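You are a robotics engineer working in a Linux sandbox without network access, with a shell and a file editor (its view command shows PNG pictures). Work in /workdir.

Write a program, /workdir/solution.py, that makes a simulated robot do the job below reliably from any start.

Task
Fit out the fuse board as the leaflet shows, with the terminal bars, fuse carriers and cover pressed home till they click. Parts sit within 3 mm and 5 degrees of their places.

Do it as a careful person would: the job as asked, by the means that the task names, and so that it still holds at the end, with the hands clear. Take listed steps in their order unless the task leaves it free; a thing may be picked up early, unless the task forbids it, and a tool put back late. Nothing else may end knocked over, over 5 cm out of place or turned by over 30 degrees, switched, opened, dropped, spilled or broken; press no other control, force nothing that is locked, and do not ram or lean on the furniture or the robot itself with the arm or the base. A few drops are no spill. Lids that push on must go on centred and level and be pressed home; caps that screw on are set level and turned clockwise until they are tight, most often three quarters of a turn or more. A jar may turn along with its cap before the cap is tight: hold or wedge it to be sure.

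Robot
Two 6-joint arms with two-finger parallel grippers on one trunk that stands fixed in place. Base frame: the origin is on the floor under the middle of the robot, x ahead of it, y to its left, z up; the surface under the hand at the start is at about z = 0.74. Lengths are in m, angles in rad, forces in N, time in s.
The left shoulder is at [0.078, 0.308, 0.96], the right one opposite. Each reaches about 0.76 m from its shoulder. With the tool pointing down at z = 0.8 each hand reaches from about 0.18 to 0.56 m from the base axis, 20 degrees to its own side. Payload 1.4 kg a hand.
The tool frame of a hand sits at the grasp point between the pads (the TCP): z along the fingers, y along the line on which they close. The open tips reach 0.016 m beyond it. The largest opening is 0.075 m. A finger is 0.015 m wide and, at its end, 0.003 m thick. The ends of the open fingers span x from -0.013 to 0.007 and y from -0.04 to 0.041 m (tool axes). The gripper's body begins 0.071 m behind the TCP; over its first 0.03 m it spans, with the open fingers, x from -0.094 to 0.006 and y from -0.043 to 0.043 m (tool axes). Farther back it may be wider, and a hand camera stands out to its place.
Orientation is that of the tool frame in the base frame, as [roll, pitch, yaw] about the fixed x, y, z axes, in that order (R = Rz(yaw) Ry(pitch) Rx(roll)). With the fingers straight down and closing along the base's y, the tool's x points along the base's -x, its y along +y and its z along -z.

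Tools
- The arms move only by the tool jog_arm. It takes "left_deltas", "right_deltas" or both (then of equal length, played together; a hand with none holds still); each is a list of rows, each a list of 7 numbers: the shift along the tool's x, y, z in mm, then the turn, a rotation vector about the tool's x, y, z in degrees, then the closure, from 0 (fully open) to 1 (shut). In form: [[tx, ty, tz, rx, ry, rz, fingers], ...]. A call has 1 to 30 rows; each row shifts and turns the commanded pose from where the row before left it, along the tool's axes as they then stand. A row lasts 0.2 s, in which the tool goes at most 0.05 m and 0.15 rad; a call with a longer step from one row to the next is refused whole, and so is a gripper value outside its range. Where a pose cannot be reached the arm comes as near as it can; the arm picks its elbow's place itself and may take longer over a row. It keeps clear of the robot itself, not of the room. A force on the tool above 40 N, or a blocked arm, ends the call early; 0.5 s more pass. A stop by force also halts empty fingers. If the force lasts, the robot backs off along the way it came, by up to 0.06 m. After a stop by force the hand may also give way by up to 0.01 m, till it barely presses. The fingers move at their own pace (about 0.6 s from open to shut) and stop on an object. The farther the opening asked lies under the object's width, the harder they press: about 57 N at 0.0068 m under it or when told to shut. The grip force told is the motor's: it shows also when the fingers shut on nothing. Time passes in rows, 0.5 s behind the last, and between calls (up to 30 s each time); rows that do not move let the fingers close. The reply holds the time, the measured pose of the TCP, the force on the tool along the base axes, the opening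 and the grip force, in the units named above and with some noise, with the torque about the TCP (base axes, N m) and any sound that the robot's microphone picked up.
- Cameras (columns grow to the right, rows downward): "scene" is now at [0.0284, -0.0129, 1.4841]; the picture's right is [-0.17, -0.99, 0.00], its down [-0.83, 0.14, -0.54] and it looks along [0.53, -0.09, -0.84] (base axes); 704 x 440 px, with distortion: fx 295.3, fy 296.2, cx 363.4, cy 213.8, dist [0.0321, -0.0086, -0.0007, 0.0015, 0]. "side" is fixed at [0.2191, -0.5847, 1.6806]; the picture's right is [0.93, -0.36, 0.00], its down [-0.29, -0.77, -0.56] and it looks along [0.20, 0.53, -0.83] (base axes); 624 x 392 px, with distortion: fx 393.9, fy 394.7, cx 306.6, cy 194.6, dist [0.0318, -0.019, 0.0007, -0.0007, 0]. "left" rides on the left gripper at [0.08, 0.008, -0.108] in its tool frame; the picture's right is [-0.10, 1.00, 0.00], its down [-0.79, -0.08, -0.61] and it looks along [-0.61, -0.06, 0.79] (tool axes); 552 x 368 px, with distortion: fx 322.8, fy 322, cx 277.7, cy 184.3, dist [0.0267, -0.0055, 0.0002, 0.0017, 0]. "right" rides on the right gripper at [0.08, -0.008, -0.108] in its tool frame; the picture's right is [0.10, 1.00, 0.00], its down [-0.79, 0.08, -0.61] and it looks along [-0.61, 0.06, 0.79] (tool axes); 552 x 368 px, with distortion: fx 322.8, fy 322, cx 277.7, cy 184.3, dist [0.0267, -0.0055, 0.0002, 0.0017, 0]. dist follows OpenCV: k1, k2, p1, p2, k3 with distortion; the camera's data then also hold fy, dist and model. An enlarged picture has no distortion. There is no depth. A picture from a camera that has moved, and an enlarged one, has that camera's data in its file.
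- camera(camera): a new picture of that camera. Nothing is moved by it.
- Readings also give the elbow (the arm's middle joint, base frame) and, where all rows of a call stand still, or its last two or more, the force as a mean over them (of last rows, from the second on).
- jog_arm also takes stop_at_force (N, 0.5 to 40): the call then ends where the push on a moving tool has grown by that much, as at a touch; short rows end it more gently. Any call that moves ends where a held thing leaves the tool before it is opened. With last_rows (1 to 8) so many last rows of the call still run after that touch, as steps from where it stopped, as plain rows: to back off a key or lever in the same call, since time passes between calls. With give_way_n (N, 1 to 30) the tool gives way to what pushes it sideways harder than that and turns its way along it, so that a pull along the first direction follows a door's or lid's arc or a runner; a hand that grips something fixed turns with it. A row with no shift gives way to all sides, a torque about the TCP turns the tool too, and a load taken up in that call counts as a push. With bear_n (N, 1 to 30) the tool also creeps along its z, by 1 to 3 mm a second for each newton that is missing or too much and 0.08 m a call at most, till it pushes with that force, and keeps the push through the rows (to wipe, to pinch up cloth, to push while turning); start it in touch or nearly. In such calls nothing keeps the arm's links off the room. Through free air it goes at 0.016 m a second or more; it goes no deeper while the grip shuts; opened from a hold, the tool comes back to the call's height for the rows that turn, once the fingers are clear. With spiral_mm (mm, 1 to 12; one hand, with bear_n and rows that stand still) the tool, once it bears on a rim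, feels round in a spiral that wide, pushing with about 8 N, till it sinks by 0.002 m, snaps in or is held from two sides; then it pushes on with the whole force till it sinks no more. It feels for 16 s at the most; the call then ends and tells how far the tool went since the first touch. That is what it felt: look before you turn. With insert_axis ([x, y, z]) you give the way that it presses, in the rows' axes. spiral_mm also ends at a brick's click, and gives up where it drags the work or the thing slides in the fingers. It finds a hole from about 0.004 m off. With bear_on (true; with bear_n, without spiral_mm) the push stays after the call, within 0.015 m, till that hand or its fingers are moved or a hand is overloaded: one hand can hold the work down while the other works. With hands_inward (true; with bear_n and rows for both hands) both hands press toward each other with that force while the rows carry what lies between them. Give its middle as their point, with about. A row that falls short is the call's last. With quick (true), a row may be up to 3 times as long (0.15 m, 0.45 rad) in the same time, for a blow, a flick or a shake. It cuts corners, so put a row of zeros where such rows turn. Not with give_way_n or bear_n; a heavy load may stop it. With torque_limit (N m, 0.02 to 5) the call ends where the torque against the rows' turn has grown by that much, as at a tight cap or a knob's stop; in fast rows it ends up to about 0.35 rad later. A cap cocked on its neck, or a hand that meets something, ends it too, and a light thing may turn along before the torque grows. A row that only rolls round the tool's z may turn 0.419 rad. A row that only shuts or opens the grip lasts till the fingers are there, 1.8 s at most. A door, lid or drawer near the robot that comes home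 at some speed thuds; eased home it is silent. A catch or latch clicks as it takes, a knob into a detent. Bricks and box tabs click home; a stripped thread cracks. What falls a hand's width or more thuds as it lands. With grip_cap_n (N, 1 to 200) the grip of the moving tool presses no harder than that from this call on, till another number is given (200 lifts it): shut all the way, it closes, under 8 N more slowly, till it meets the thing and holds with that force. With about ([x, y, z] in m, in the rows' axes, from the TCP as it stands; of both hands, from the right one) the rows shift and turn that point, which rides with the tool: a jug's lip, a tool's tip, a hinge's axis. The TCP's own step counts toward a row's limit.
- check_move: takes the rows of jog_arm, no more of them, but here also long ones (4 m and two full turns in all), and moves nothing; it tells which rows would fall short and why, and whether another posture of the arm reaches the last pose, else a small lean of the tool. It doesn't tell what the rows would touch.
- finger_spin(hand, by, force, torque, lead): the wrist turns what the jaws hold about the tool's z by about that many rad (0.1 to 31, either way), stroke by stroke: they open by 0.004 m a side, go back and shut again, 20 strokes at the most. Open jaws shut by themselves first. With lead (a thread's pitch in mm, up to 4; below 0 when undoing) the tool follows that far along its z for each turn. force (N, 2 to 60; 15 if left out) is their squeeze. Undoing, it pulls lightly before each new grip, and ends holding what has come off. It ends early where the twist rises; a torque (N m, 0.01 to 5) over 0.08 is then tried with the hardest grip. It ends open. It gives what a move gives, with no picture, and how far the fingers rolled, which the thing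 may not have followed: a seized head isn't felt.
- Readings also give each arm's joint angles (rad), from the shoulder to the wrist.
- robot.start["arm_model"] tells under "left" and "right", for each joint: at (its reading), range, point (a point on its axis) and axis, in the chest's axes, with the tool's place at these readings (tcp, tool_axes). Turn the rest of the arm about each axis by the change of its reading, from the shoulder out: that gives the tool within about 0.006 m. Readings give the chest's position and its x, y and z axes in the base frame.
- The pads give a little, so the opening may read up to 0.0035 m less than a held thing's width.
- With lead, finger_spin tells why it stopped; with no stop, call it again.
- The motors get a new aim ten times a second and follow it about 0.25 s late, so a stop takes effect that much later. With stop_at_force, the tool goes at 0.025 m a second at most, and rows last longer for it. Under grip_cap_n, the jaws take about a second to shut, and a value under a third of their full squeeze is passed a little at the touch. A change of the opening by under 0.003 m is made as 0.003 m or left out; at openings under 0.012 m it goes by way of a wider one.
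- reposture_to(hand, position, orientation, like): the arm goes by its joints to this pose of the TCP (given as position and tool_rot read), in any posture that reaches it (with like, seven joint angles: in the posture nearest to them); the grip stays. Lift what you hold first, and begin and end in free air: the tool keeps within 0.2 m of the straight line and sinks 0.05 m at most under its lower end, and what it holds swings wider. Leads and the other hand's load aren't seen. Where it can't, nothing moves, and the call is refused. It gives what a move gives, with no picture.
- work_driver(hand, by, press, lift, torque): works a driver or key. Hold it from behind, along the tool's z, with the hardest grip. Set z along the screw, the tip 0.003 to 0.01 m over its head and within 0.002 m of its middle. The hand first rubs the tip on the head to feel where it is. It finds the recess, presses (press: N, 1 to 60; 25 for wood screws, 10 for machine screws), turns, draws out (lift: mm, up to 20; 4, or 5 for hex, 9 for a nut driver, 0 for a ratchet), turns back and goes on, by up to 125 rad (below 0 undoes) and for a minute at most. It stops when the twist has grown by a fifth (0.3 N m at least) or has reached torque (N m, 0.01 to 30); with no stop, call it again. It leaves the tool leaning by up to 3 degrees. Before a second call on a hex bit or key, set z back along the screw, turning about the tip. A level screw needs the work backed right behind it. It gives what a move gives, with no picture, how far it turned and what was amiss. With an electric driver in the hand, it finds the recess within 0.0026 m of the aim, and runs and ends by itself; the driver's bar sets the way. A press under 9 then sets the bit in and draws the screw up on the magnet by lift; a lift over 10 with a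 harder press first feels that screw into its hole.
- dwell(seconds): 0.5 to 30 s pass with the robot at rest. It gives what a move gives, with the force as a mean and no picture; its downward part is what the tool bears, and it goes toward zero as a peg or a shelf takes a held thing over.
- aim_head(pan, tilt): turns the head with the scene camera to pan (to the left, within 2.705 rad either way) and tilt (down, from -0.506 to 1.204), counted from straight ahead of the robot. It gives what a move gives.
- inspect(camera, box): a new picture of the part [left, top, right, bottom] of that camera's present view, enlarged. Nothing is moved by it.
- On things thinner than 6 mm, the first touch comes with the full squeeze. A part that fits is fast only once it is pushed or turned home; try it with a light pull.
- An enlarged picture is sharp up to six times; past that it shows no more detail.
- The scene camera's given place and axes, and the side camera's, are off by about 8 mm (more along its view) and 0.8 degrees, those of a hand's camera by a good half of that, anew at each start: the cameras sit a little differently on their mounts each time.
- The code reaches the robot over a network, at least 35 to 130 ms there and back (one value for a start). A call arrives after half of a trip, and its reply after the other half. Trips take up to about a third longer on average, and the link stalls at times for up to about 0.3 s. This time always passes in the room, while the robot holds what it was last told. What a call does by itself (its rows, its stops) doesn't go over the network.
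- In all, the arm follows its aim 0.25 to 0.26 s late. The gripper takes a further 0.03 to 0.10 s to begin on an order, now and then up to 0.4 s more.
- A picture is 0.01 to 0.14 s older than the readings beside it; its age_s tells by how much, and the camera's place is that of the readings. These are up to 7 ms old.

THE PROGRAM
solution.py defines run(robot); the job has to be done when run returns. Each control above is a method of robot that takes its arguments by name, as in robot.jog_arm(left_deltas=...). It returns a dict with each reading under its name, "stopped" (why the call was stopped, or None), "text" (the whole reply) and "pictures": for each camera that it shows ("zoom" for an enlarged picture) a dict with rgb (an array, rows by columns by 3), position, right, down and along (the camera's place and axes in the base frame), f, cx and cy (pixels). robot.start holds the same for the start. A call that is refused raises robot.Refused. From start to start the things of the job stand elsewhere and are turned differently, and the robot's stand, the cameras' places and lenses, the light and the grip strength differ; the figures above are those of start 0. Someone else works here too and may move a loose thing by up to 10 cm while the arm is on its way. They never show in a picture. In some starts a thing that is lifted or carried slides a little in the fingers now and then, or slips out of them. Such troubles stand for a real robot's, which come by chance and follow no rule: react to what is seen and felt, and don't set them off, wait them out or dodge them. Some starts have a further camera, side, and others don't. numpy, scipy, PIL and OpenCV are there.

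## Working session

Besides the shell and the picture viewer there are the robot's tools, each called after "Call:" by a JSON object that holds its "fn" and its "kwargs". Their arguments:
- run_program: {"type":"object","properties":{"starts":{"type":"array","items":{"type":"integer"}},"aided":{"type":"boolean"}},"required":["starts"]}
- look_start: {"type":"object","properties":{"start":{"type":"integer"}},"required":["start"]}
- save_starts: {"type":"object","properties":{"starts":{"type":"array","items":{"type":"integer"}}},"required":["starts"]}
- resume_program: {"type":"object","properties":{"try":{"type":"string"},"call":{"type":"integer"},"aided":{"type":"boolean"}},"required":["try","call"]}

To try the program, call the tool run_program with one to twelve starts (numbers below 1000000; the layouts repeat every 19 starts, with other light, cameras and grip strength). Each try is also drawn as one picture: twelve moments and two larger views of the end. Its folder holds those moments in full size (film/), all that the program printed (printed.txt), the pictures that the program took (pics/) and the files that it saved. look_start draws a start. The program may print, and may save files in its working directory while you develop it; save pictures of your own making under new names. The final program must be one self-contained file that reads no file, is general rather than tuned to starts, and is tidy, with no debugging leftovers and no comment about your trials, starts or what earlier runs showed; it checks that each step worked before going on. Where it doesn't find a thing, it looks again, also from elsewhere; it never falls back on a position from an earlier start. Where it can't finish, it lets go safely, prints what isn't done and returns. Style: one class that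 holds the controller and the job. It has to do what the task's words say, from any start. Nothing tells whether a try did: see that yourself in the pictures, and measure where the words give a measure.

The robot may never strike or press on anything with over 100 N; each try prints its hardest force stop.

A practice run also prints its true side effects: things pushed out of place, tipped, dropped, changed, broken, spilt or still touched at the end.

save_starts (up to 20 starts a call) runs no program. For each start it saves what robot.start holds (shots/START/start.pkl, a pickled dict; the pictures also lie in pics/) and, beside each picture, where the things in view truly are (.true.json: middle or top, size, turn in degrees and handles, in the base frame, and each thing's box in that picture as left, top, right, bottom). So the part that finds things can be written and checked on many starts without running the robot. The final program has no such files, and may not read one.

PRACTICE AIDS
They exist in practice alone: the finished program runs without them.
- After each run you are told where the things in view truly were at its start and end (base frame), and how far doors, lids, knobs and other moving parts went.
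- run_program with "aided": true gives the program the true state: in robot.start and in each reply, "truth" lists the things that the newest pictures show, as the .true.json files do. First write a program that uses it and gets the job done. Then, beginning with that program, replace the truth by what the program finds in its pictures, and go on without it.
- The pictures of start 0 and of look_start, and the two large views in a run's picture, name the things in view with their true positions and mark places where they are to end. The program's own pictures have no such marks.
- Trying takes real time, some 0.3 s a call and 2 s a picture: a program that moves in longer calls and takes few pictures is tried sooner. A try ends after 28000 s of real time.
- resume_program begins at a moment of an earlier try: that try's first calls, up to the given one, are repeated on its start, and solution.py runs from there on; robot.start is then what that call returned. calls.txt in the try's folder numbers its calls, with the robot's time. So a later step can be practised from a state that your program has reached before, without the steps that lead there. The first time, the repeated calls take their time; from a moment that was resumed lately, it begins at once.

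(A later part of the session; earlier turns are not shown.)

```bash
cd /workdir && cat src/e_arm.py src/d_find.py src/dev.py
```

```text
# ---------------------------------------------------------------- arm kinematics

JOINTS = [0, 1, 3, 4, 5, 6]
STIFFNESS = np.array([75, 75, 75, 12, 12, 12]) * 1000.0    # N mm per rad
MOST_GIVE = np.radians(7.5)    # a joint that trails its aim by much more counts as blocked
ELBOW_STRAIGHT = np.radians(14)
WRIST, WRIST_REACH = (-44, 0, -166), 615.0    # the wrist in the tool frame, and a bound on its reach

# An arm's errors: joint offsets, sag under gravity, the arm's base and its tool.
ERROR_MEAN = np.r_[np.zeros(6), np.radians([0, 0.7, 0, 1.8, 2, 0]), np.zeros(12)]
ERROR_SPREAD = np.r_[np.radians([1, 1.2, 1.2, 2, 2, 2]), np.radians([0.01, 0.7, 0.7, 1.2, 1.5, 0.5]),
                     14, 14, 6, np.radians([0.6, 0.6, 0.8]), 1.5, 1.5, 1.5, np.radians([0.4, 0.4, 0.4])]
ERROR_DRIFT = 0.01 * ERROR_SPREAD + np.r_[np.zeros(12), 0.4, 0.4, 0.5, np.zeros(9)]


def make_arm(name, start):
    model = start["arm_model"][name]
    chest = frame(np.array(start["chest position"]) * 1000,
                  Rotation.from_matrix(np.array(start["chest axes"]).T).as_matrix())
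    axes = np.array(model["axis"])[JOINTS] @ chest[:3, :3].T
    tool_axes = Rotation.from_matrix(np.array(model["tool_axes"]).T).as_matrix()
    low, high = np.array(model["range"])[JOINTS].T
    low[2] = ELBOW_STRAIGHT
    return Record(name=name, side=1 if name == "left" else -1, low=low, high=high,
                  at=np.array(model["at"])[JOINTS], axes=axes / np.linalg.norm(axes, axis=1)[:, None],
                  points=apply(chest, np.array(model["point"])[JOINTS] * 1000),
                  home=chest @ frame(np.array(model["tcp"]) * 1000, tool_axes),
                  error=ERROR_MEAN.copy(), cov=np.diag(ERROR_SPREAD ** 2),
                  trim=np.zeros(3), closure=0.0, held=None, goal=None, failures=[])


def forward(arm, joints):
    """The tool's pose as it would be read at these joint angles, and its Jacobian."""
    pose, points, axes = np.eye(4), np.empty((6, 3)), np.empty((6, 3))
    for n, (point, axis, angle) in enumerate(zip(arm.points, arm.axes, joints - arm.at)):
        points[n], axes[n] = apply(pose, point), pose[:3, :3] @ axis
        turned = turn(axis * angle)
        pose = pose @ frame(point - turned @ point, turned)
    pose = pose @ arm.home
    return pose, np.r_[np.cross(axes, pose[:3, 3] - points).T, axes.T]


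def solve(arm, target, joints=None):
    """Joint angles within the ranges that come nearest to a pose, and the miss in mm."""
    if joints is None:
        towards = target[:3, 3] - arm.points[0]
        joints = np.array([np.arctan2(towards[1], towards[0]) * arm.axes[0, 2], 1.0, 1.2, 0.5, 1.57, 0.0])
    scale, misses = np.array([1, 1, 1, 200, 200, 200]), [np.inf] * 2
    for _ in range(25):
        pose, jacobian = forward(arm, joints)
        miss = (between(pose, target).reshape(2, 3) @ pose[:3, :3].T).ravel() * scale
        misses.append(np.linalg.norm(miss))
        if misses[-1] < 0.01 or 0.99 < misses[-1] / misses[-3] < 1.01:
            break
        jacobian = jacobian * scale[:, None]
        change = np.linalg.solve(jacobian.T @ jacobian + 30 * np.eye(6), jacobian.T @ miss)
        joints = np.clip(joints + change * min(1, 0.4 / np.abs(change).max()), arm.low, arm.high)
    return joints, misses[-1]


def give(arm, joints, force, lever):
    """How far the joints' aims must lead for a push with this force at this offset from the tool."""
    return forward(arm, joints)[1].T @ np.r_[force, np.cross(lever, force)] / STIFFNESS


def bent(arm, joints, error):
    """How far the joints truly are from their readings."""
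    pose, jacobian = forward(arm, joints)
    weight_at = pose[:3, :3] @ (-40, 0, -110)
    lever = -(jacobian[2] + np.cross(jacobian[3:].T, weight_at)[:, 2])
    return error[:6] + error[6:12] * lever / 300


def base_shift(arm, error):
    return frame(arm.points[0]) @ step(error[12:18]) @ frame(-arm.points[0])


def true_pose(arm, joints, error=None):
    error = arm.error if error is None else error
    return base_shift(arm, error) @ forward(arm, joints + bent(arm, joints, error))[0] @ step(error[18:])


def joints_for(arm, target):
    """The joint readings that truly put the tool at this pose, and the room that they leave.

    The room is the distance in mm to the arm's full stretch, or less if a joint is near its stop.
    Near full stretch the elbow's friction reads as a large force and stops the arm.
    """
    joints, miss = solve(arm, inverse(base_shift(arm, arm.error)) @ target @ inverse(step(arm.error[18:])))
    joints = joints - bent(arm, joints - bent(arm, joints, arm.error), arm.error)
    slack = 128 * (1 - np.cos(joints[2] - ELBOW_STRAIGHT))
    return joints, min(slack, *85 * np.minimum(joints - arm.low, arm.high - joints)) if miss < 0.1 else -miss


def drawn_back(arm, pose, room):
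    """The pose, or the nearest one towards the shoulder that leaves this much room."""
    towards = (arm.points[0] - pose[:3, 3]) * (1, 1, 0)
    poses = [frame(towards * back / np.linalg.norm(towards)) @ pose for back in range(0, 80, 4)]
    return next((nearer for nearer in poses if joints_for(arm, nearer)[1] >= room), pose)


def error_slopes(arm):
    """How the tool's present pose, in its own axes, changes with each of the arm's errors."""
    pose = true_pose(arm, arm.joints)
    return np.array([between(pose, true_pose(arm, arm.joints, arm.error + nudge)) / 1e-4
                     for nudge in 1e-4 * np.eye(len(arm.error))]).T


def learn(arm, seen, cov):
    """Kalman update of the arm's errors from a sighting of its tool's pose."""
    slopes = error_slopes(arm)
    arm.cov = arm.cov + np.diag(ERROR_DRIFT ** 2)
    gain = arm.cov @ slopes.T @ np.linalg.inv(slopes @ arm.cov @ slopes.T + cov + spread(0.7, 0.15))
    arm.error = arm.error + gain @ between(true_pose(arm, arm.joints), seen)
    arm.cov = arm.cov - gain @ slopes @ arm.cov


def tool_doubt(arm):
    """Covariance of the tool's true pose, in its own axes."""
    slopes = error_slopes(arm)
    return slopes @ arm.cov @ slopes.T + spread(1.0, 0.25)


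def pointing(position, yaw=0.0, lean=0.0):
    """A tool pose with the fingers down, leant away from its camera and turned about the vertical."""
    return frame(position) @ spin(z=yaw) @ spin(y=180 - lean)


def grasp(kind, lean, flip=0.0, roll=0.0, skew=0.0):
    """The tool's pose in a part's frame. With roll or skew the closing fingers have to turn the part."""
    shape = KINDS[kind]
    pose = spin(z=flip + skew) @ spin(y=roll) @ pointing((0, 0, 0), 90, lean)
    tips = apply(pose, list(product((-6, 6), (-shape.size[0] / 2, shape.size[0] / 2), [APEX[2]])))
    pinch = apply(pose, (np.clip(lean / 10, -2, 2), 0, 12))
    return frame((-pinch[0], -pinch[1], shape.tip - tips[:, 2].min())) @ pose


@cache
def opening_for(kind, lean, roll, skew, slack):
    """The opening at which the fingers pass beside a part with this much to spare."""
    part = [(solid([block(0, 0, KINDS[kind].base, KINDS[kind].size, "white")]), inverse(grasp(kind, lean, 0, roll, skew)))]
    openings = np.arange(KINDS[kind].size[0] + slack, FULL_OPENING, 2)
    return next((opening for opening in openings if clearance(hand_points(opening), part) > 0.4 * slack), FULL_OPENING)


def hook(kind, lean, flip, beyond):
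    """The shut hand's pose in a part's frame: leant across the part, its tips beyond the far upper edge."""
    pose, side = spin(y=-lean) @ pointing((0, 0, 0), 90), np.sign(lean)
    touch = apply(pose, (0, side * (3 + 0.18 * beyond), APEX[2] - beyond))
    return spin(z=flip) @ frame((side * KINDS[kind].size[0] / 2, 0, top_of(kind)) - touch) @ pose


def poking(point, yaw, lean):
    """The shut hand's pose with the lowest edge of its tips on a point."""
    pose = pointing((0, 0, 0), yaw, lean)
    return frame(point - apply(pose, (np.clip(lean, -6, 6), 0, APEX[2]))) @ pose


@cache
def hand_points(opening):
    """Points on the fingers, the gripper's body and the camera, in the tool frame."""
    points = [(x, side * (opening / 2 + y), APEX[2] - up) for up in np.r_[0:30:4, 30:80:10]
              for x in np.linspace(-6 - up - 0.6 * max(up - 28, 0), 6, 4 + int(up / 8))
              for y in (0, 3 + 0.18 * up + 0.2 * max(up - 28, 0)) for side in (-1, 1)]
    body = product(np.linspace(-94, 6, 7), np.linspace(-43, 43, 6), (-71, -101))
    camera = product((60, 80, 100), (-26, -9, 9, 26), (-128, -108, -88))
    return np.array([*points, *body, *camera])


def surface_points(model):
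    return np.concatenate([list(product(*(np.linspace(*side, int(np.ptp(side) / 10) + 2) for side in span)))
                           for span in model.span])


def clearance(points, obstacles):
    """The least distance of points from the boxes of (model, pose) pairs, up to 30; below zero inside one."""
    least = 30.0
    for model, pose in obstacles:
        local = apply(inverse(pose), points)
        low, high = model.span[:, :, 0], model.span[:, :, 1]
        near = local[(np.maximum(low.min(0) - local, local - high.max(0)) < max(least, 0)).all(1), None]
        outside = np.maximum(low - near, near - high)
        least = (np.linalg.norm(np.maximum(outside, 0), axis=2) + np.minimum(outside.max(2), 0)).min(initial=least)
    return least


# ---------------------------------------------------------------- finding things on the table

MAP_X, MAP_Y, CELL = (240, 860), (-570, 570), 2.0


def table_map(views, camera):
    """The table as seen from straight above, pieced together from pictures of one camera."""
    x, y = np.meshgrid(np.arange(*MAP_X, CELL), np.arange(*MAP_Y, CELL))
    points = np.dstack([x, y, np.full(x.shape, TABLE_Z + 8)])
    pixels = [project(view, apply(inverse(camera), points)) for view in views]
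    source = np.argmin([np.abs(p / view.size - 0.5).max(2) for p, view in zip(pixels, views)], 0)
    image = np.choose(source[..., None], [sample(view.rgb, p) for p, view in zip(pixels, views)])
    shown = np.choose(source, [usable(view, p) for p, view in zip(pixels, views)])
    grey = shown & (np.ptp(image, axis=2) < 0.25 * image.max(2)) & (image.max(2) > 60)
    image *= (RGB["table"] / np.median(image[grey if grey.any() else shown], 0)).astype(np.float32)
    image[~shown] = RGB["table"]
    hue, saturation, value = cv2.split(cv2.cvtColor(image, cv2.COLOR_RGB2HSV))
    grounds = dict(table=(saturation < 0.17) & (value > 80) & (value < 215),
                   wood=(np.abs(hue - 35) < 10) & (saturation > 0.25) & (saturation < 0.75))
    return Record(image=tinted(image), grounds=grounds, points=points, source=source, views=views, camera=camera)


def contrasts(chart, size, ground):
    """For each heading of a rectangle: how its colour differs from this ground around it, all over the map."""
    reach = int((np.hypot(*size) / 2 + 20) / CELL)
    x, y = np.meshgrid(*[np.arange(-reach, reach + 1) * CELL] * 2)
    power = (chart.image ** 2).sum(2)
    result = {}
    for yaw in range(0, 180, 12):
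        c, s = np.cos(np.radians(yaw)), np.sin(np.radians(yaw))
        outside = np.maximum(np.abs(c * x + s * y) - size[0] / 2, np.abs(c * y - s * x) - size[1] / 2)
        body, band = (mask.astype(np.float32) / mask.sum() for mask in (outside < 0, np.abs(outside - 10) < 3))
        inner, outer = cv2.filter2D(chart.image, -1, body), cv2.filter2D(chart.image, -1, band)
        scatter = cv2.filter2D(power, -1, (body + band) / 2) - (((inner + outer) / 2) ** 2).sum(2)
        share = np.minimum(cv2.filter2D(chart.grounds[ground].astype(np.float32), -1, band) / 0.5, 1)
        result[yaw] = (inner - outer) * (share / (2 * np.sqrt(np.maximum(scatter, 0) + 9)))[..., None]
    return result


def spots(chart, contrast, colour, ground, count):
    """The places that look most like a rectangle of this colour on that ground: point, heading and view."""
    direction = tinted(RGB[colour]) - tinted(RGB[ground])
    scores = np.array([layer @ direction for layer in contrast.values()]) / np.linalg.norm(direction)
    best = scores.max(0)
    for _ in range(count):
        cell = np.unravel_index(best.argmax(), best.shape)
        if best[cell] < 0.3:
            return
        yield chart.points[cell], list(contrast)[scores[:, cell[0], cell[1]].argmax()], chart.views[chart.source[cell]]
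        best[np.linalg.norm(chart.points - chart.points[cell], axis=2) < 28] = 0


def make_thing(kind, colour, pose, ground="table"):
    return Record(kind=kind, colour=colour, pose=pose, ground=ground, model=part_model(kind, colour, ground == "wood"))


def find_parts(chart, wanted):
    """The upright parts on the map, as many of each (kind, colour) as the list names at most."""
    eye, found = chart.camera[:3, 3], []
    for kind, shape in KINDS.items():
        ground, height = ("wood", RACK_TOP) if kind == "carrier" else ("table", 0.0)
        colours = [colour for name, colour in wanted if name == kind]
        contrast = contrasts(chart, np.maximum(shape.size[:2], 14), ground) if colours else None
        for colour in sorted(set(colours)):
            for point, yaw, view in spots(chart, contrast, colour, ground, colours.count(colour) + 3):
                middle = TABLE_Z + height + shape.base + shape.size[2] / 2
                x, y, _ = eye + (point - eye) * (middle - eye[2]) / (point[2] - eye[2])
                thing, fits = make_thing(kind, colour, frame((x, y, TABLE_Z + height)), ground), []
                for other in (0, -20, 20):
                    fits.append(locate(view, thing.model, inverse(chart.camera) @ thing.pose @ spin(z=yaw + other),
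                                       spread((4, 4, 0.3), (0.1, 0.1, 10)), tries=300))
                    if fits[-1].match < 0.55 or fits[-1].quality > 0.65:
                        break
                fit = max(fits, key=lambda fit: fit.match + 0.5 * fit.quality)
                thing.pose = levelled(chart.camera @ fit.pose, TABLE_Z + height)
                thing.score = fit.match + 0.5 * fit.quality
                thing.info = (round(float(fit.match), 2), round(float(fit.quality), 2)) #DEV
                if fit.match > 0.45 and fit.quality > 0.3:
                    found.append(thing)
    things, missing, scene = [], list(wanted), []
    for thing in sorted(found, key=lambda thing: -thing.score):
        top = apply(thing.pose, [(0, 0, top_of(thing.kind) - 3)]) - eye
        if (thing.kind, thing.colour) in missing and cast(scene, top).depth[0] > 1.01:
            things.append(thing)
            missing.remove((thing.kind, thing.colour))
            scene.append((thing.model, frame(-eye) @ thing.pose))
    chart.found = found #DEV
    return things


def find_board(view):
    """The board's rough pose from a picture of the whole table: the dark patch of its size."""
    chart, model, fits = table_map([view], view.told), solid(board_blocks()), []
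    dark = chart.image.mean(2) < 0.65 * tinted(RGB["table"]).mean()
    for patch in cv2.findContours(dark.astype(np.uint8), cv2.RETR_EXTERNAL, cv2.CHAIN_APPROX_SIMPLE)[0]:
        (column, row), sides, angle = cv2.minAreaRect(patch)
        if np.abs(np.sort(sides) * CELL - (160, 330)).max() < 50:
            for yaw in angle + np.array([0, 180]) + 90 * (sides[0] < sides[1]):
                pose = frame((MAP_X[0] + column * CELL - 12, MAP_Y[0] + row * CELL, TABLE_Z)) @ spin(z=yaw)
                fits.append(search_pose(view, model, inverse(view.told) @ pose, spread((12, 12, 8), (1, 1, 3))))
    pose, match = max(fits, key=lambda fit: fit[1], default=(None, 0.0))
    return view.told @ pose if match > 0.5 else None


def find_leaflet(view, camera, board):
    """The leaflet that leans behind the board, as a model with its pose, or None."""
    model, slope = solid(leaflet_blocks()), spin(x=LEAFLET_SLOPE)
    doubt = carried(spread((45, 30, 1), (0.5, 0.2, 6)), inverse(slope))
    fits = [search_pose(view, model, inverse(camera) @ board @ frame((x, y, 0)) @ slope, doubt, tries=500)
            for x, y in product((-70, 0, 70), (180, 250))]
    pose, match = search_pose(view, model, max(fits, key=lambda fit: fit[1])[0], doubt / 16)
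    note('leaflet', match, (camera @ pose)[:3, 3], heading(camera @ pose)) #DEV
    return (model, camera @ pose) if match > 0.45 else None


import pickle, time, traceback
DEG = np.array([1, 1, 1, 57.3, 57.3, 57.3])
LOG = Record(n=0, clock=0.0, fits=[], calls=[], lines=[], states={})
def note(*a):
    f = lambda x: ('[' + ' '.join(f'{v:.1f}' for v in x) + ']' if isinstance(x, np.ndarray) else f'{x:.2f}' if isinstance(x, (float, np.floating)) else str(x))
    LOG.lines.append(f'{LOG.n:4d} {LOG.clock:5.0f} ' + ' '.join(map(f, a)))
class Proxy:
    def __init__(s, robot): s._r = robot; s.start = robot.start; s.Refused = robot.Refused
    def __getattr__(s, name):
        def f(**k):
            LOG.n += 1
            r = getattr(s._r, name)(**k)
            if 'clock' in r:
                LOG.clock = r['clock']
                LOG.calls.append((LOG.n, name, k, {a: b for a, b in r.items() if a not in ('pictures', 'text')}))
                odd = [l for l in r['text'].split('\n') if not l.startswith(('left_', 'right_', 'clock', 'chest', 'head pan', 'left joints', 'right joints', 'stops so far', 'truth'))]
                if odd: note('TEXT', ' / '.join(odd)[:300])
            elif 'pictures' in r: r['pictures']['zoom']['call'] = LOG.n
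            return r
        return f
_make_view, _locate = make_view, locate
def make_view(p):
    v = _make_view(p); v.call = p.get('call'); return v
def locate(view, model, prior, cov, others=(), tries=1200):
    fit = _locate(view, model, prior, cov, others, tries)
    if tries != 300: LOG.fits.append(dict(call=view.call, free=cv2.imencode('.png', view.free)[1], model=model, prior=prior, cov=cov, others=others, tries=tries, fit=fit, line=len(LOG.lines)))
    return fit
def checkpoint(job):
    open('notes.txt', 'w').write('\n'.join(LOG.lines) + '\n')
    LOG.states[LOG.n] = pickle.dumps({k: v if k != 'whole' else Record(f=v.f, centre=v.centre, told=v.told) for k, v in vars(job).items() if k not in ('robot', 'prepare')})
_fill = FuseBoardJob.fill
def fill(self, seat):
    self.send(self.arms[0], still=1); checkpoint(self); note('checkpoint'); return _fill(self, seat)
FuseBoardJob.fill = fill
_push = FuseBoardJob.push_home
def push_home(self, seat):
    self.send(self.arms[0], still=1); checkpoint(self); note('checkpoint'); return _push(self, seat)
FuseBoardJob.push_home = push_home
def script(job): job.run()
RESUME = None
def run(robot):
    try:
        if RESUME:
            import base64, zlib
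            job = FuseBoardJob.__new__(FuseBoardJob); vars(job).update(pickle.loads(zlib.decompress(base64.b64decode(RESUME[1])))); job.robot = Proxy(robot); LOG.n = RESUME[0]
            job.prepare = lambda: None; job.mirages = []
            job.loose = [make_thing(t.kind, t.colour, t.pose, t.ground) for t in job.loose]
            old = job.seats; job.seats = seats()
            for a, b in zip(old, job.seats): b.filled = a.filled; b.done = getattr(a, 'done', a.filled)
        else: job = FuseBoardJob(Proxy(robot))
        script(job)
    except Exception:
        note(traceback.format_exc()); print(traceback.format_exc()[-600:])
    finally:
        import resource; note('cpu', time.process_time(), 'MB', resource.getrusage(0).ru_maxrss / 1000)
        open('notes.txt', 'w').write('\n'.join(LOG.lines) + '\n'); pickle.dump(LOG, open('log.pkl', 'wb'))
```

```bash
cd /workdir && cat src/c_vision.py; cat build.py resume.py n.sh show.py tmp/ed.py
```

```text
# ---------------------------------------------------------------- pictures and model fitting

EDGES = np.array([(a, b, c, i, j) for a, b, c in ((0, 1, 2), (1, 2, 0), (2, 0, 1))
                  for i in (0, 1) for j in (0, 1)])
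GAMMA = 2.2    # edges are placed in linear light, where blur does not shift them


def make_view(picture):
    """An enlarged picture with its camera's told pose and a mask of the pixels that may be used."""
    rgb = picture["rgb"].astype(np.float32)
    axes = Rotation.from_matrix(np.stack([picture[key] for key in ("right", "down", "along")], 1))
    return Record(rgb=cv2.GaussianBlur(rgb, (0, 0), 0.7), light=cv2.GaussianBlur((rgb / 255) ** GAMMA, (0, 0), 0.7),
                  size=np.array(rgb.shape[1::-1]),
                  f=picture["f"], centre=np.array([picture["cx"], picture["cy"]]),
                  told=frame(np.array(picture["position"]) * 1000, axes.as_matrix()),
                  free=np.ones(rgb.shape[:2], np.uint8))


def project(view, points):
    return view.f * points[..., :2] / np.maximum(points[..., 2:], 1.0) + view.centre


def rays(view, pixels):
    flat = (np.asarray(pixels, float) - view.centre) / view.f
    return np.concatenate([flat, np.ones_like(flat[..., :1])], -1)


def on_plane(view, camera, pixels, height):
    """Where the pixels' rays meet the level plane at this height."""
    along = rays(view, pixels) @ camera[:3, :3].T
    return camera[:3, 3] + along * (height - camera[2, 3]) / np.minimum(along[..., 2:], -1e-3)


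def sample(image, pixels):
    pixels = pixels.astype(np.float32)
    return cv2.remap(image, pixels[..., 0], pixels[..., 1], cv2.INTER_LINEAR, borderMode=cv2.BORDER_REPLICATE)


def tinted(colours):
    """Colours with their brightness played down, since shade changes it more than the hue."""
    colours = np.asarray(colours, np.float32)
    return colours - 0.6 * colours.mean(-1, keepdims=True)


def usable(view, pixels):
    whole = np.round(pixels).astype(np.int32)
    inside = np.clip(whole, 2, np.int32(view.size - 3))
    return (whole == inside).all(-1) & (view.free[inside[..., 1], inside[..., 0]] > 0)


def hide(view, points, margin):
    """Bars the outline of these points (camera frame), grown by some pixels, from use."""
    hull = cv2.convexHull(np.round(project(view, points)).astype(np.int32))
    cv2.fillConvexPoly(view.free, hull, 0)
    cv2.polylines(view.free, [hull], True, 0, 2 * int(margin) + 1)


def hide_hand(view, tool, opening):
    margin = 1.5 + view.f / 110
    for piece, side in product(FINGER, (-1, 1)):
        hide(view, apply(tool, (piece + (0, opening / 2, 0)) * (1, side, 1)), margin)
    hide(view, apply(tool, list(product([9], (-90, 90), (-63, -120)))), margin)


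def cast(scene, directions):
    """What each ray meets among (model, pose) pairs: depth, colour, face axis, model and box number."""
    count = len(directions)
    hit = Record(depth=np.full(count, np.inf), colour=np.tile(np.array(RGB["table"], float), (count, 1)),
                 face=np.full(count, 2), model=np.full(count, -1), box=np.full(count, -1))
    for number, (model, pose) in enumerate(scene):
        along = directions @ pose[:3, :3]
        along = np.where(np.abs(along) < 1e-9, 1e-9, along)[:, None]
        low, high = ((model.span[:, :, end] - inverse(pose)[:3, 3]) / along for end in (0, 1))
        near = np.minimum(low, high)
        depth = near.max(2)
        depth = np.where((depth <= np.maximum(low, high).min(2)) & (depth > 0), depth, np.inf)
        ray = np.flatnonzero(depth.min(1) < hit.depth)
        box = depth[ray].argmin(1)
        hit.depth[ray], hit.colour[ray] = depth[ray, box], model.colour[box]
        hit.face[ray], hit.model[ray], hit.box[ray] = near[ray, box].argmax(1), number, box
    hit.shaded = hit.colour * np.where(hit.face == 2, 1.0, 0.8)[:, None]
    return hit


def edge_axes(view, pose, points, directions):
    """The pixels of points on a model's edges, with the edges' tangents and normals there."""
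    pixels = project(view, apply(pose, points))
    tangent = project(view, apply(pose, points + 0.1 * directions)) - pixels
    tangent /= np.linalg.norm(tangent, axis=1)[:, None] + 1e-12
    return pixels, tangent, tangent[:, ::-1] * (-1, 1)


def outline(view, model, pose, others, creases):
    """Points on the model's edges that should show, with the change of colour expected across them."""
    eye = inverse(pose)[:3, 3]
    marks = [np.empty((0, 3))]
    for box, (edge, (a, b, c, i, j)) in product(np.flatnonzero(model.weight > 0), enumerate(EDGES)):
        span, radius = model.span[box], model.radius[box]
        facing = int((eye[b] - span[b, i]) * (2 * i - 1) > 0) + int((eye[c] - span[c, j]) * (2 * j - 1) > 0)
        if facing == 0 or (facing == 2 and (radius > 0.6 or not creases)):
            continue
        line = np.empty((40, 3))
        line[:, a], line[:, b], line[:, c] = np.linspace(*span[a] + (radius, -radius), 40), span[b, i], span[c, j]
        seen = apply(pose, line)
        pixels = project(view, seen)
        near = (seen[:, 2] > 10) & (np.abs(pixels - view.size / 2) < 0.6 * view.size).all(1)
        run = np.r_[0, np.cumsum(np.linalg.norm(np.diff(pixels, axis=0), axis=1) * (near[1:] & near[:-1]))]
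        at = np.interp(np.arange(2.5, run[-1] - 2, 4.0), run, line[:, a])
        marks.append(np.c_[np.full(len(at), box), np.full(len(at), edge), at])
    box, edge, at = np.concatenate(marks).T
    box, n = box.astype(int), np.arange(len(at))
    a, b, c, i, j = EDGES[edge.astype(int)].T
    points, along, inward = np.zeros((3, len(at), 3))
    points[n, a], points[n, b], points[n, c] = at, model.span[box, b, i], model.span[box, c, j]
    along[n, a], inward[n, b], inward[n, c] = 1, 1 - 2 * i, 1 - 2 * j
    pixels, _, normal = edge_axes(view, pose, points, along)
    far_left, left, right, far_right = (cast([(model, pose), *others], rays(view, pixels + side * normal))
                                        for side in (-2.0, -0.3, 0.3, 2.0))
    crease = (far_left.colour == far_right.colour).all(1)
    keep = (usable(view, pixels)
            & (((left.model == 0) & (left.box == box)) | ((right.model == 0) & (right.box == box)))
            & (np.minimum(left.depth, right.depth) > apply(pose, points)[:, 2] * (1 - 4 / view.f) - 0.3)
            & (left.colour == far_left.colour).all(1) & (right.colour == far_right.colour).all(1)
            & (~crease | ((far_left.face != far_right.face) & creases)))
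    outward = np.cross(along, points - eye)
    outward *= (-np.sign((outward * inward).sum(1)) / np.linalg.norm(outward, axis=1))[:, None]
    points += model.radius[box][:, None] * (inward + outward)
    grooves = model.grooves[usable(view, project(view, apply(pose, model.grooves))) & (eye[2] > model.grooves[:, 2])]
    ones = np.ones(len(grooves))
    return Record(points=np.r_[points[keep], grooves], along=np.r_[along[keep], np.outer(ones, (1, 0, 0))],
                  change=np.r_[(far_right.shaded - far_left.shaded)[keep], 0 * grooves],
                  crease=np.r_[crease[keep], ones == 0], weight=np.r_[model.weight[box][keep], ones],
                  groove=np.r_[np.zeros(keep.sum(), bool), ones == 1])


def find_edges(view, pose, marks, reach):
    """The picture's edge nearest to each mark, within some pixels: its place, normal and strength."""
    pixels, tangent, normal = edge_axes(view, pose, marks.points, marks.along)
    offsets = np.arange(-reach - 2, reach + 2.1, 0.5)
    across = pixels[:, None] + offsets[None, :, None] * normal[:, None]
    profile = sum(sample(view.light, across + k * tangent[:, None]) for k in (-1.2, 0, 1.2)) / 3
    profile *= 255 / GAMMA * (profile.mean(1, keepdims=True) + 0.003) ** (1 / GAMMA - 1)
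    change, offsets = profile[:, 4:] - profile[:, :-4], offsets[2:-2]
    hollow = (profile[:, 4:] + profile[:, :-4] - 2 * profile[:, 2:-2]).sum(2)
    expected = marks.change / (np.linalg.norm(marks.change, axis=1)[:, None] + 1e-6)
    size = np.where(marks.groove[:, None], hollow, np.linalg.norm(change, axis=2))
    response = np.where((marks.crease | marks.groove)[:, None], size, (change * expected[:, None]).sum(2))
    response *= usable(view, across[:, 2:-2])
    before, here, after = response[:, :-2], response[:, 1:-1], response[:, 2:]
    peak = (here >= before) & (here > after) & (before != 0) & (after != 0)
    score = (peak * np.maximum(here, 0) ** 1.5 / (np.abs(size[:, 1:-1]) + 1e-6)
             * np.exp(-0.5 * (offsets[1:-1] / (0.8 * reach + 1)) ** 2))
    best = np.arange(len(score)), score.argmax(1)
    bend = np.minimum(before[best] - 2 * here[best] + after[best], -1e-6)
    offset = offsets[1:-1][best[1]] + 0.5 * np.clip(0.5 * (before[best] - after[best]) / bend, -1, 1)
    return pixels + offset[:, None] * normal, normal, np.clip((here[best] - 5) / 25, 0, 1) * (score[best] > 0)


def fit_edges(view, model, pose, prior, cov, others=(), reaches=(6, 4, 3, 2)):
    """Refines a pose (camera frame); gives it with its covariance and the share of edges that agree."""
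    information = np.linalg.inv(cov)
    for reach in reaches:
        marks = outline(view, model, pose, others, reach <= 3)
        if (~marks.crease).sum() < 8:
            return Record(pose=pose, cov=cov, quality=0.0)
        found, normal, strength = find_edges(view, pose, marks, reach)
        for round_ in range(5):
            seen = apply(pose, marks.points)
            miss = ((found - project(view, seen)) * normal).sum(1)
            slope = np.c_[normal, -(normal * seen[:, :2]).sum(1) / seen[:, 2]] * view.f / seen[:, 2:] @ pose[:3, :3]
            slope = np.c_[slope, np.cross(marks.points, slope)]
            scale = max(0.5, reach * (0.6 - 0.09 * round_))
            weight = strength * marks.weight / (2 * scale * (1 + (miss / scale) ** 2)) ** 2
            total = (slope.T * weight) @ slope + information
            pose = pose @ step(np.linalg.solve(total, slope.T @ (weight * miss) - information @ between(prior, pose)))
    agree = (np.abs(miss) < 1.2) & (strength > 0.1)
    return Record(pose=pose, cov=np.linalg.inv(total), quality=agree[~marks.crease].mean())


def colour_marks(view, model, pose, others, rng):
    """Points on and beside the model, most of them near its edges, with their expected colours."""
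    ends = corners(model)[np.tile(model.weight > 0, 8)]
    seen = apply(pose, ends)
    pixels, pad = project(view, seen), 12 * view.f / max(np.median(seen[:, 2]), 60)
    low, high = np.maximum(pixels.min(0) - pad, -0.15 * view.size), np.minimum(pixels.max(0) + pad, 1.15 * view.size)
    if (high - low < 8).any():
        return None
    cell = np.sqrt(np.prod(high - low) / 9000)
    grid = np.stack(np.meshgrid(*(np.arange(a, b, cell) for a, b in zip(low, high))), -1)
    directions = rays(view, grid.reshape(-1, 2))
    hit = cast([(model, pose), *others], directions)
    points = np.where((hit.model >= 0)[:, None], apply(inverse(pose), directions * np.minimum(hit.depth, 1e4)[:, None]),
                      on_plane(view, inverse(pose), grid.reshape(-1, 2), ends[:, 2].min()))
    beside = np.linalg.norm((points - np.clip(points, ends.min(0), ends.max(0)))[:, :2], axis=1) < 12
    image = hit.shaded.reshape(*grid.shape[:2], 3)
    contrast = np.linalg.norm(image - cv2.GaussianBlur(image, (0, 0), 3), axis=2).ravel()
    chance = (np.minimum(contrast, 30) + 4) * beside
    if np.count_nonzero(chance) < 30:
        return None
    chosen = rng.choice(len(points), min(500, np.count_nonzero(chance)), replace=False, p=chance / chance.sum())
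    return points[chosen], hit.shaded[chosen]


def search_pose(view, model, prior, cov, others=(), tries=1200):
    """Cross-entropy search around a prior pose, scored by how expected and seen colours correlate."""
    rng = np.random.default_rng(0)
    mean, scatter = np.zeros(6), cov
    for round_ in range(5):
        if round_ in (0, 2):
            marks = colour_marks(view, model, prior @ step(mean), others, rng)
            if marks is None:
                return prior, 0.0
        twists = rng.multivariate_normal(mean, scatter, tries * (1 if round_ else 2), method="eigh")
        twists[0] = mean
        axes = prior[:3, :3] @ Rotation.from_rotvec(twists[:, 3:]).as_matrix()
        points = np.float32(marks[0]) @ np.float32(axes.transpose(0, 2, 1))
        pixels = np.float32(project(view, points + np.float32(apply(prior, twists[:, :3]))[:, None]))
        blurred = cv2.GaussianBlur(tinted(view.rgb), (0, 0), np.clip(0.12 * np.median(pixels.std(0)), 1, 6))
        used = usable(view, pixels)[..., None].astype(np.float32)
        count = used.sum(1, keepdims=True) + 1e-3
        seen, wanted = sample(blurred, pixels), tinted(marks[1])[None]
        seen, wanted = (used * (colours - (used * colours).sum(1, keepdims=True) / count) for colours in (seen, wanted))
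        match = (seen * wanted).sum((1, 2)) / np.sqrt((seen ** 2).sum((1, 2)) * (wanted ** 2).sum((1, 2)) + 1e-3)
        match *= np.minimum(1, count.ravel() / (0.7 * np.median(count) + 10))
        score = match - 0.004 * ((twists @ np.linalg.inv(cov)) * twists).sum(1)
        best = np.argsort(-score)[:30]
        mean = np.average(twists[best], 0, np.exp((score[best] - score[best[0]]) / 0.03))
        scatter = 1.3 * np.cov(twists[best].T) + 0.002 * cov
    return prior @ step(mean), match[best[0]]


def locate(view, model, prior, cov, others=(), tries=1200):
    """A model's pose in the camera's frame: a coarse search by colour, then a fit to the edges."""
    pose, match = search_pose(view, model, prior, cov, others, tries)
    fit = fit_edges(view, model, pose, prior, 2 * cov, others)
    fit.match = match
    return fit


def find_apex(view, pixel):
    """The topmost point of the dark fingertip that is expected near this pixel, or None."""
    zoom = 4 * view.f / 323
    reach = int(9 * zoom)
    patch = cv2.getRectSubPix(view.rgb, (2 * reach + 1,) * 2, tuple(map(float, pixel)))
    grey = cv2.resize(patch, None, fx=4, fy=4, interpolation=cv2.INTER_CUBIC).max(2)
    dark, light = np.percentile(grey, 1.5), np.median(grey[:len(grey) // 2])
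    _, labels, stats, _ = cv2.connectedComponentsWithStats((grey < (dark + light) / 2).astype(np.uint8))
    rising = [n for n, (_, top, _, height, _) in enumerate(stats)
              if n and top > 0 and top + height == len(grey) and height > 4 * zoom]
    if light < dark + 45 or not rising:
        return None
    finger = max(rising, key=lambda n: stats[n, 4])
    top = stats[finger, 1]
    columns = np.nonzero(labels[top:top + int(3 * zoom)] == finger)[1]
    if np.ptp(columns) > 14 * zoom:
        return None
    return pixel - reach + np.array([columns.mean() + 0.5, top]) / 4 - 0.5


import sys,glob,re
src=''.join(open(f).read() for f in sorted(glob.glob('/workdir/src/[a-f]_*.py')))
open('/workdir/main.py','w').write(src)
if 'final' in sys.argv: out=''.join(l for l in src.splitlines(True) if not l.rstrip().endswith('#DEV'))
else: out=src+'\n'+open('/workdir/src/dev.py').read()+''.join(open(f).read() for f in sys.argv[1:])
open('/workdir/solution.py','w').write(out)
"""python3 resume.py RUN CALL [extra files] -> solution.py that goes on from that checkpoint"""
import sys,subprocess,base64,zlib
from show import getlog,rundir
L=getlog(sys.argv[1]); call=int(sys.argv[2]); assert call in L.states, sorted(L.states)
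subprocess.run(['python3','build.py',*sys.argv[3:]])
open('solution.py','a').write(f"\nRESUME = ({call}, {base64.b64encode(zlib.compress(L.states[call]))!r})\n")
print(rundir(sys.argv[1]),call)
#!/bin/bash
# n.sh RUN [from-call] [to-call] : notes without tracebacks (RUN may be 026_start20)
grep -v "^ *File\|^    \+[^ 0-9]\|^Trace" $(ls -d runs/$1* | head -1)/notes.txt | awk -v f=${2:-0} -v t=${3:-99999} '($1+0>=f && $1+0<=t) || $1+0==0' | sed 's/; the commanded pose is now the measured one//; s/(the readings are from after the stop)//; s/the force on the tool passed its limit/FORCE/' | cut -c1-170
"""python3 show.py RUN call[,call..] [cols] [crop x0,y0,x1,y1] [zoom] [nofit] -> tmp/a.png with the fits drawn"""
import sys,pickle,glob
from main import *
from util import load,tile
def rundir(r): return sorted(glob.glob(f'/workdir/runs/{r}*'))[0]
def picfile(run,call):
    d=rundir(run)
    calls=[int(l.split()[0]) for l in open(d+'/calls.txt') if l.split()[-1]=='inspect']
    files=sorted(glob.glob(d+'/pics/*_zoom.png'),key=lambda f:int(f.split('/')[-1].split('_')[0]))
    return files[calls.index(call)-len(calls)]
def getview(run,f):
    p=load(picfile(run,f['call'])); v=make_view(p); v.raw=p['rgb']; v.free=cv2.imdecode(f['free'],0); return v
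def getlog(run):
    L=pickle.load(open(rundir(run)+"/log.pkl","rb"))
    for f in L.fits:
        for m in [f["model"]]+[o[0] for o in f["others"]]:
            if not hasattr(m,"grooves"): m.grooves=np.zeros((0,3))
    return L
def draw(im,v,model,pose,others,zoom,col):
    o=outline(v,model,pose,others,True)
    for (u,w),c in zip(project(v,apply(pose,o.points)),o.crease):
        u,w=int(round((u+.5)*zoom-.5)),int(round((w+.5)*zoom-.5))
        if 0<=u<im.shape[1] and 0<=w<im.shape[0]: cv2.circle(im,(u,w),int(zoom>1.4),(255,255,0) if c else col,-1)
if __name__=='__main__':
    run=sys.argv[1]; L=getlog(run); ims=[]; zoom=float(sys.argv[5]) if len(sys.argv)>5 else 1
    for c in map(int,sys.argv[2].split(',')):
        im=cv2.resize(cv2.imread(picfile(run,c)),None,fx=zoom,fy=zoom,interpolation=cv2.INTER_CUBIC)
        im=(255*(im/255.)**.7).astype(np.uint8)
        for f in L.fits:
            if f['call']==c and 'nofit' not in sys.argv: draw(im,getview(run,f),f['model'],f['fit'].pose,f['others'],zoom,(255,0,255) if len(f['model'].span)>10 else (0,255,0))
        if len(sys.argv)>4 and ',' in sys.argv[4]:
            x0,y0,x1,y1=[int(int(x)*zoom) for x in sys.argv[4].split(',')]; im=im[y0:y1,x0:x1].copy()
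        cv2.putText(im,str(c),(3,14),0,.5,(255,255,255)); ims.append(im)
    cv2.imwrite('/workdir/tmp/a.png',tile(ims,int(sys.argv[3]) if len(sys.argv)>3 else 3))
def sub(f,a,b):
    f='/workdir/src/'+f; s=open(f).read(); assert s.count(a)==1,(f,a,s.count(a)); open(f,'w').write(s.replace(a,b))
def block(f,a,b,new):
    f='/workdir/src/'+f; s=open(f).read(); i=s.index(a); j=s.index(b,i+1); open(f,'w').write(s[:i]+new+s[j:])
```

```bash
cd /workdir && cat tmp/carstat.py; python3 tmp/carstat.py 033 carrier | cut -c1-220
```

```text
import glob,re,sys
kinds=[a for a in sys.argv[1:] if a.isalpha()] or ['carrier']
for f in sum((sorted(glob.glob(f'/workdir/runs/{p}*/notes.txt')) for p in sys.argv[1:] if not p.isalpha()),[]):
    out=None
    for l in list(open(f))+['0 0 == end']:
        w=l.split()
        if ' == ' in l:
            if out and len(out)>1: print(f.split('/')[-2][-3:],*out)
            out=[re.sub(r'\w+ (carrier|shield) of way |terminal |\.00| 0 0 .*','',' '.join(w[3:]))[:34]+':'] if any(k in w for k in kinds) else None
        elif out and len(w)>2:
            if w[2]=='bear':
                v=[np for np in re.findall(r'\[(.*?)\]',l)]; a=[float(x) for x in v[0].split()]; m=[float(x) for x in v[2].split()]
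                out.append(w[3]+('~' if any(a) else '')+f'({m[2]:.0f}'+(f',y{m[1]:.0f}' if abs(m[1])>2.5 else '')+(f',x{m[0]:.0f}' if abs(m[0])>3.5 else '')+')'+'*'*('True' in l))
            if w[2]=='seated': v=re.findall(r'\[(.*?)\]',l)[0].split(); out.append(f'S q{w[4]} z{v[2]} p{v[3]} r{v[4]}')
            if w[2]=='TEXT' and 'stopped' in l: out.append('BLK' if 'blocked' in l else 'FRC')
            if w[2].lower()=='mishap' and out[-1]!='!'+' '.join(w[5:8]): out.append('!'+' '.join(w[5:8]))
t85 1 right 52: 4(6) 11(5) BLK 15(1)* S q0.85 z-0.0 p0.4 r0.3
t85 2 right 48: 4(18,y6,x5) 4(11) 11(5) BLK 15(4,x4) S q0.88 z1.0 p-0.5 r-1.0
t85 3 right 40: 4(8) 11(6) 15(5) S q0.71 z3.8 p0.6 r0.1
t85 4 right 35: 4(11) 11(5) 15(5) 19(2)* S q0.83 z-0.3 p1.1 r0.8
t85 push 2 left [0.0 -20.0 0.0] 20.05: 4(5) 10(6) 14(7) 18(4)* S q0.68 z1.0 p0.7 r-0.5
t85 push 3 left [0.0 -20.0 0.0] 19.59: 4(6) 10(7) 14(8) 18(5)* S q1.00 z-0.2 p-2.1 r-0.4
t85 5 right 30: 4(5) 11(6) 15(2)* S q0.83 z0.3 p-1.0 r0.2
t85 6 right 25: 4(7) 11(6) 15(3)* S q0.89 z-0.3 p1.7 r-0.5
t85 7 right 20: 4(11) 11(7) 15(7) 19(7) S q1.00 z2.5 p-0.8 r1.5
t85 8 right 20: 4(9) 11(5) 15(5) 19(2)* S q0.94 z-0.8 p0.3 r-0.1
t85 push 7 right [0.0 -30.0 0.0] 19.04: 4(4) 10(5) 14(5) 18(2)* S q1.00 z-0.6 p1.0 r0.2
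t86 1 right 52: 4(17,y6,x4) 4(17,y6,x4) 4(15) 4(10) 11(5) S q0.62 z-3.2 p-2.6 r-1.2
t86 2 right 44: 4(10) 11(6) 15(5) S q0.65 z0.7 p-2.6 r-0.2
t86 3 right 40: 4(7) 11(5) 15(2) S q1.00 z1.0 p0.1 r-0.0
t86 4 right 35: 4(8) 11(5) 15(4) 19(1)* S q0.46 z0.6 p-1.3 r-0.2
t86 push 1 left [0.0 -15.0 0.0] 20.54: 4(7) 10(8,y-3) 14(8) 18(5)* S q0.93 z0.6 p-0.1 r-1.7
t86 push 2 left [0.0 -15.0 0.0] 20.10: 4(6) 10(8) 14(8) 18(9) 21(6)* S q0.70 z0.8 p-0.1 r-1.0
t86 5 right 30: 4(9) 11(5) 15(4) 19(1)* S q1.00 z-0.1 p1.7 r0.1
t86 6 right 25: 4(12) 11(7) 15(6) 19(4)* S q0.87 z0.5 p-1.1 r0.4
t86 7 right 20: 4(9) 11(6) 15(3)* S q1.00 z0.2 p-2.5 r-0.3
t86 8 right 15: 4(10) 11(5) 15(5) 19(5) S q0.60 z2.8 p-1.3 r-0.5
t86 push 8 right [0.0 -20.0 0.0] 19.42: 4(4) 10(5) 14(6) 18(5) 21(4)* S q0.93 z0.7 p-0.8 r0.6
t87 1 right 52: 4(7) 11(6) BLK 15(1)* S q0.70 z-0.8 p-1.0 r-0.1
t87 2 right 48: 4(7) 11(6) BLK 15(-0)* S q0.75 z-2.1 p-1.4 r0.2
t87 3 right 40: 4(8) 11(7) 15(4)* S q1.00 z0.5 p-0.2 r0.7
t87 4 right 35: 4(9) 11(6) 15(6) 19(3)* S q0.82 z-0.1 p1.5 r0.7
t87 5 right 30: 4(11) 11(6) 15(6) 19(4)* S q0.85 z-0.5 p1.8 r0.2
t87 6 right 30: 4(7) 11(6) 15(4)* S q0.89 z-0.4 p2.5 r-0.2
t87 7 right 25: 4(11) 11(8) 15(8) 19(4)* S q0.97 z-0.1 p0.3 r-0.0
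t87 8 right 20: 4(7) 11(7) 15(7) 19(5)* S q0.97 z-0.3 p-1.6 r-0.5
t88 1 right 52: 4(16) 4(12) 11(7) BLK 15(5) S q0.77 z2.3 p0.7 r0.1
t88 2 right 44: 4(11) 11(6) 15(5) S q0.72 z0.6 p-2.0 r-0.5
t88 3 right 40: 4(10) 11(6) 15(5) S q0.73 z2.0 p-4.4 r-0.9
t88 4 right 35: 4(10) 11(6) 15(5) 19(2)* S q0.75 z0.1 p0.1 r0.1
t88 push 1 left [0.0 -15.0 0.0] 20.52: 4(6) 10(7) 14(8) 18(6)* S q0.98 z0.0 p-1.7 r-0.4
t88 push 2 left [0.0 -20.0 0.0] 20.09: 4(6) 10(7) 14(8) 18(5)* S q0.98 z-1.0 p-1.6 r0.4
t88 push 3 left [0.0 -20.0 0.0] 19.62: 4(6) 10(7) 14(8) 18(6)* S q1.00 z0.1 p-1.9 r0.0
t88 5 right 30: 4(10) 11(5) 15(5) 19(3)* S q1.00 z0.3 p-1.7 r0.1
t88 6 right 25: 4(10) 11(6) 15(6) 19(3)* S q0.96 z0.4 p-1.5 r0.3
t88 7 right 20: 4(10) 11(6) 15(7) 19(7) S q1.00 z3.3 p-1.6 r-0.0
t88 8 right 20: 4(9) 11(5) 15(5) 19(2)* S q0.95 z-0.1 p-2.1 r-0.1
t88 push 7 right [0.0 -30.0 0.0] 19.02: 4(4) 10(6) 14(6) 18(4)* S q1.00 z0.3 p-0.4 r-0.4
t89 1 right 52: 4(10) 11(4) S q0.77 z2.5 p2.4 r0.3
t89 2 right 44: 4(6) 11(5) 15(1) S q0.77 z1.2 p-1.4 r0.5
t89 3 right 40: 4(11) 11(6) 15(5) S q0.59 z1.0 p-0.2 r-0.5
t89 4 right 35: 4(10) 11(5) 15(5) 19(2)* S q0.72 z0.7 p-1.1 r0.4
t89 push 1 left [0.0 -15.0 0.0] 20.48: 4(5) 10(6) 14(6) 18(5,y4) 21(5,y5) 24(5,y4) 27(5,y4) 30(2,y5,x-4) S q0.12 z1.7 p-0.8 r-0.2 !carrier of way
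t89 push 1 left [0.0 -25.0 0.0] 20.46: 4(4) 10(5) 14(6) 18(7) 21(6,x-4) 24(6,y3,x-5) 27(2,y3,x-7) BLK 30(4) S q0.15 z2.5 p0.3 r-0.3 !carrier of way
t89 push 1 left [-3.9 -29.8 -14.7] 20.: 4(5) 10(6) 14(7) 18(7) 21(6,x-5) 24(6,x-5) 27(3,x-7) 30(3,x-7) S q0.19 z1.9 p0.0 r0.5 !carrier of way
t89 push 1 right [-5.9 -44.7 -14.2] 12: 4(4,y8) S q0.23 z-0.1 p-1.0 r-0.4 !carrier of way
t89 push 1 right [-11.8 -43.9 -28.4] 1: 4(3) 10(3) BLK 14(4,x7) S q0.21 z1.2 p0.3 r0.1 !carrier of way
t89 push 1 left [-2.0 -14.9 -14.9] 20.: 4(4) 10(5) 14(6) 18(7) 21(8) 24(7) 27(7) BLK 30(4) S q0.24 z2.7 p-0.5 r-1.4 !carrier of way
t89 push 1 left [2.0 -14.9 14.9] 20.44: 4(4) 10(5) 14(6) 18(7) 21(7) 24(7) 27(7) 30(3,x-4) S q0.09 z1.5 p-1.9 r0.0 !carrier of way
```

```bash
cd /workdir && grep -n "carrier of way 1" runs/033_start89/notes.txt | head; ./n.sh 033_start89 355 400 | head -70
```

```text
368: 432   858 == green carrier of way 1 right 52 0 0 34.00 35.68 tilt 0.00
467: 542  1088 == push green carrier of way 1 left [0.0 -15.0 0.0] 20.48
480: 561  1128 MISHAP the green carrier of way 1 does not click
484: 568  1146 == push green carrier of way 1 left [0.0 -25.0 0.0] 20.46
498: 586  1177 MISHAP the green carrier of way 1 does not click
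502: 593  1195 == push green carrier of way 1 left [-3.9 -29.8 -14.7] 20.50
516: 610  1228 MISHAP the green carrier of way 1 does not click
520: 617  1245 == push green carrier of way 1 right [-5.9 -44.7 -14.2] 12.13
527: 629  1270 MISHAP the green carrier of way 1 does not click
531: 637  1291 == push green carrier of way 1 right [-11.8 -43.9 -28.4] 10.72
 355   720 board 0.88 0.66 [-0.2 -0.0 -0.2 -0.0 -0.0 0.0] [0.0 0.1 0.1 0.1 0.1 0.0]
 355   720 seated 0.93 1.00 [0.3 0.6 -0.8 0.2 0.2 -0.1]
 356   721 checkpoint
 356   721 == yellow shield of way 6 left 25 0 0 36.00 24.25 tilt 0.00
 359   727 loose 0.83 0.94 [0.5 0.8 -1.4 -0.2 -0.1 0.1]
 360   730   settle [0.2 0.9 2.6]
 361   730 loose 0.85 0.94 [-0.3 0.0 0.0 -0.2 -0.0 0.1]
 362   733   settle [1.0 0.4 2.0]
 363   734 gripped [1.0 0.4 2.0] 21.10
 368   747   settle [0.1 -0.2 2.0]
 369   747 held 0.86 1.00 [0.1 0.7 0.1 0.8 0.0 -0.1]
 369   747 held 0.90 0.91 [0.2 0.8 0.3 1.4 -0.1 -0.1]
 369   747 board 0.81 0.65 [-0.2 0.9 0.4 -0.0 0.0 -0.0] [0.0 0.1 0.1 0.1 0.1 0.0]
 370   750   settle [-0.0 0.3 2.1]
 371   750 held 0.87 1.00 [0.1 0.7 -0.3 0.1 0.1 -0.1]
 371   750 held 0.88 1.00 [0.2 1.0 -0.5 0.2 0.1 -0.1]
 371   750 board 0.84 0.64 [0.0 0.0 -0.1 0.1 -0.0 0.0] [0.0 0.1 0.1 0.1 0.1 0.0]
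 371   750 off [-0.0 0.2 14.7]
 373   756 bear 4 [0.0 0.0] [-6.1 6.4 2.7] [-0.1 -0.4 -0.6] [0.1 -0.3 0.1] False
 374   757 eased [1.0 -0.2 -0.4]
 379   764 board 0.83 0.64 [0.4 -0.4 0.1 0.0 -0.0 0.0] [0.0 0.1 0.1 0.1 0.1 0.0]
 379   764 seated 0.90 1.00 [0.1 0.2 -0.3 0.1 -0.1 -0.0]
 380   766 checkpoint
 380   766 == white shield of way 7 left 30 0 0 36.00 26.67 tilt 0.00
 383   771 loose 0.88 1.00 [0.8 1.3 -2.3 0.0 -0.0 -0.2]
 384   774   settle [-0.5 -1.3 1.4]
 385   774 loose 0.78 1.00 [0.9 0.2 0.4 -0.1 -0.0 -0.0]
 386   777   settle [0.7 -1.0 3.5]
 387   779   settle [0.3 -0.3 2.4]
 388   780 gripped [0.3 -0.3 2.4] 21.10
 393   792   settle [-0.2 0.7 0.3]
 394   792 held 0.84 1.00 [0.1 0.2 1.2 1.8 -0.1 0.1]
 394   792 held 0.90 1.00 [0.1 0.2 1.3 2.0 -0.1 0.2]
 394   792 board 0.81 0.63 [-0.7 0.9 0.1 0.1 -0.0 -0.1] [0.0 0.1 0.1 0.1 0.1 0.0]
 395   795   settle [-0.4 -0.8 2.1]
 396   795 held 0.84 1.00 [0.2 0.0 0.2 -0.5 0.2 0.1]
 396   795 held 0.87 1.00 [0.1 0.0 0.3 -0.5 0.2 0.1]
 396   795 board 0.86 0.64 [0.5 -0.7 -0.4 0.2 0.0 0.1] [0.0 0.1 0.1 0.1 0.1 0.0]
 396   795 off [-1.1 -1.7 14.3]
 397   798   settle [-2.4 1.3 -5.1]
 398   800   settle [-0.0 0.9 -1.8]
 400   805 bear 4 [0.0 0.0] [-4.9 4.7 4.2] [-0.3 -0.3 -0.1] [0.3 0.0 0.1] False
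```

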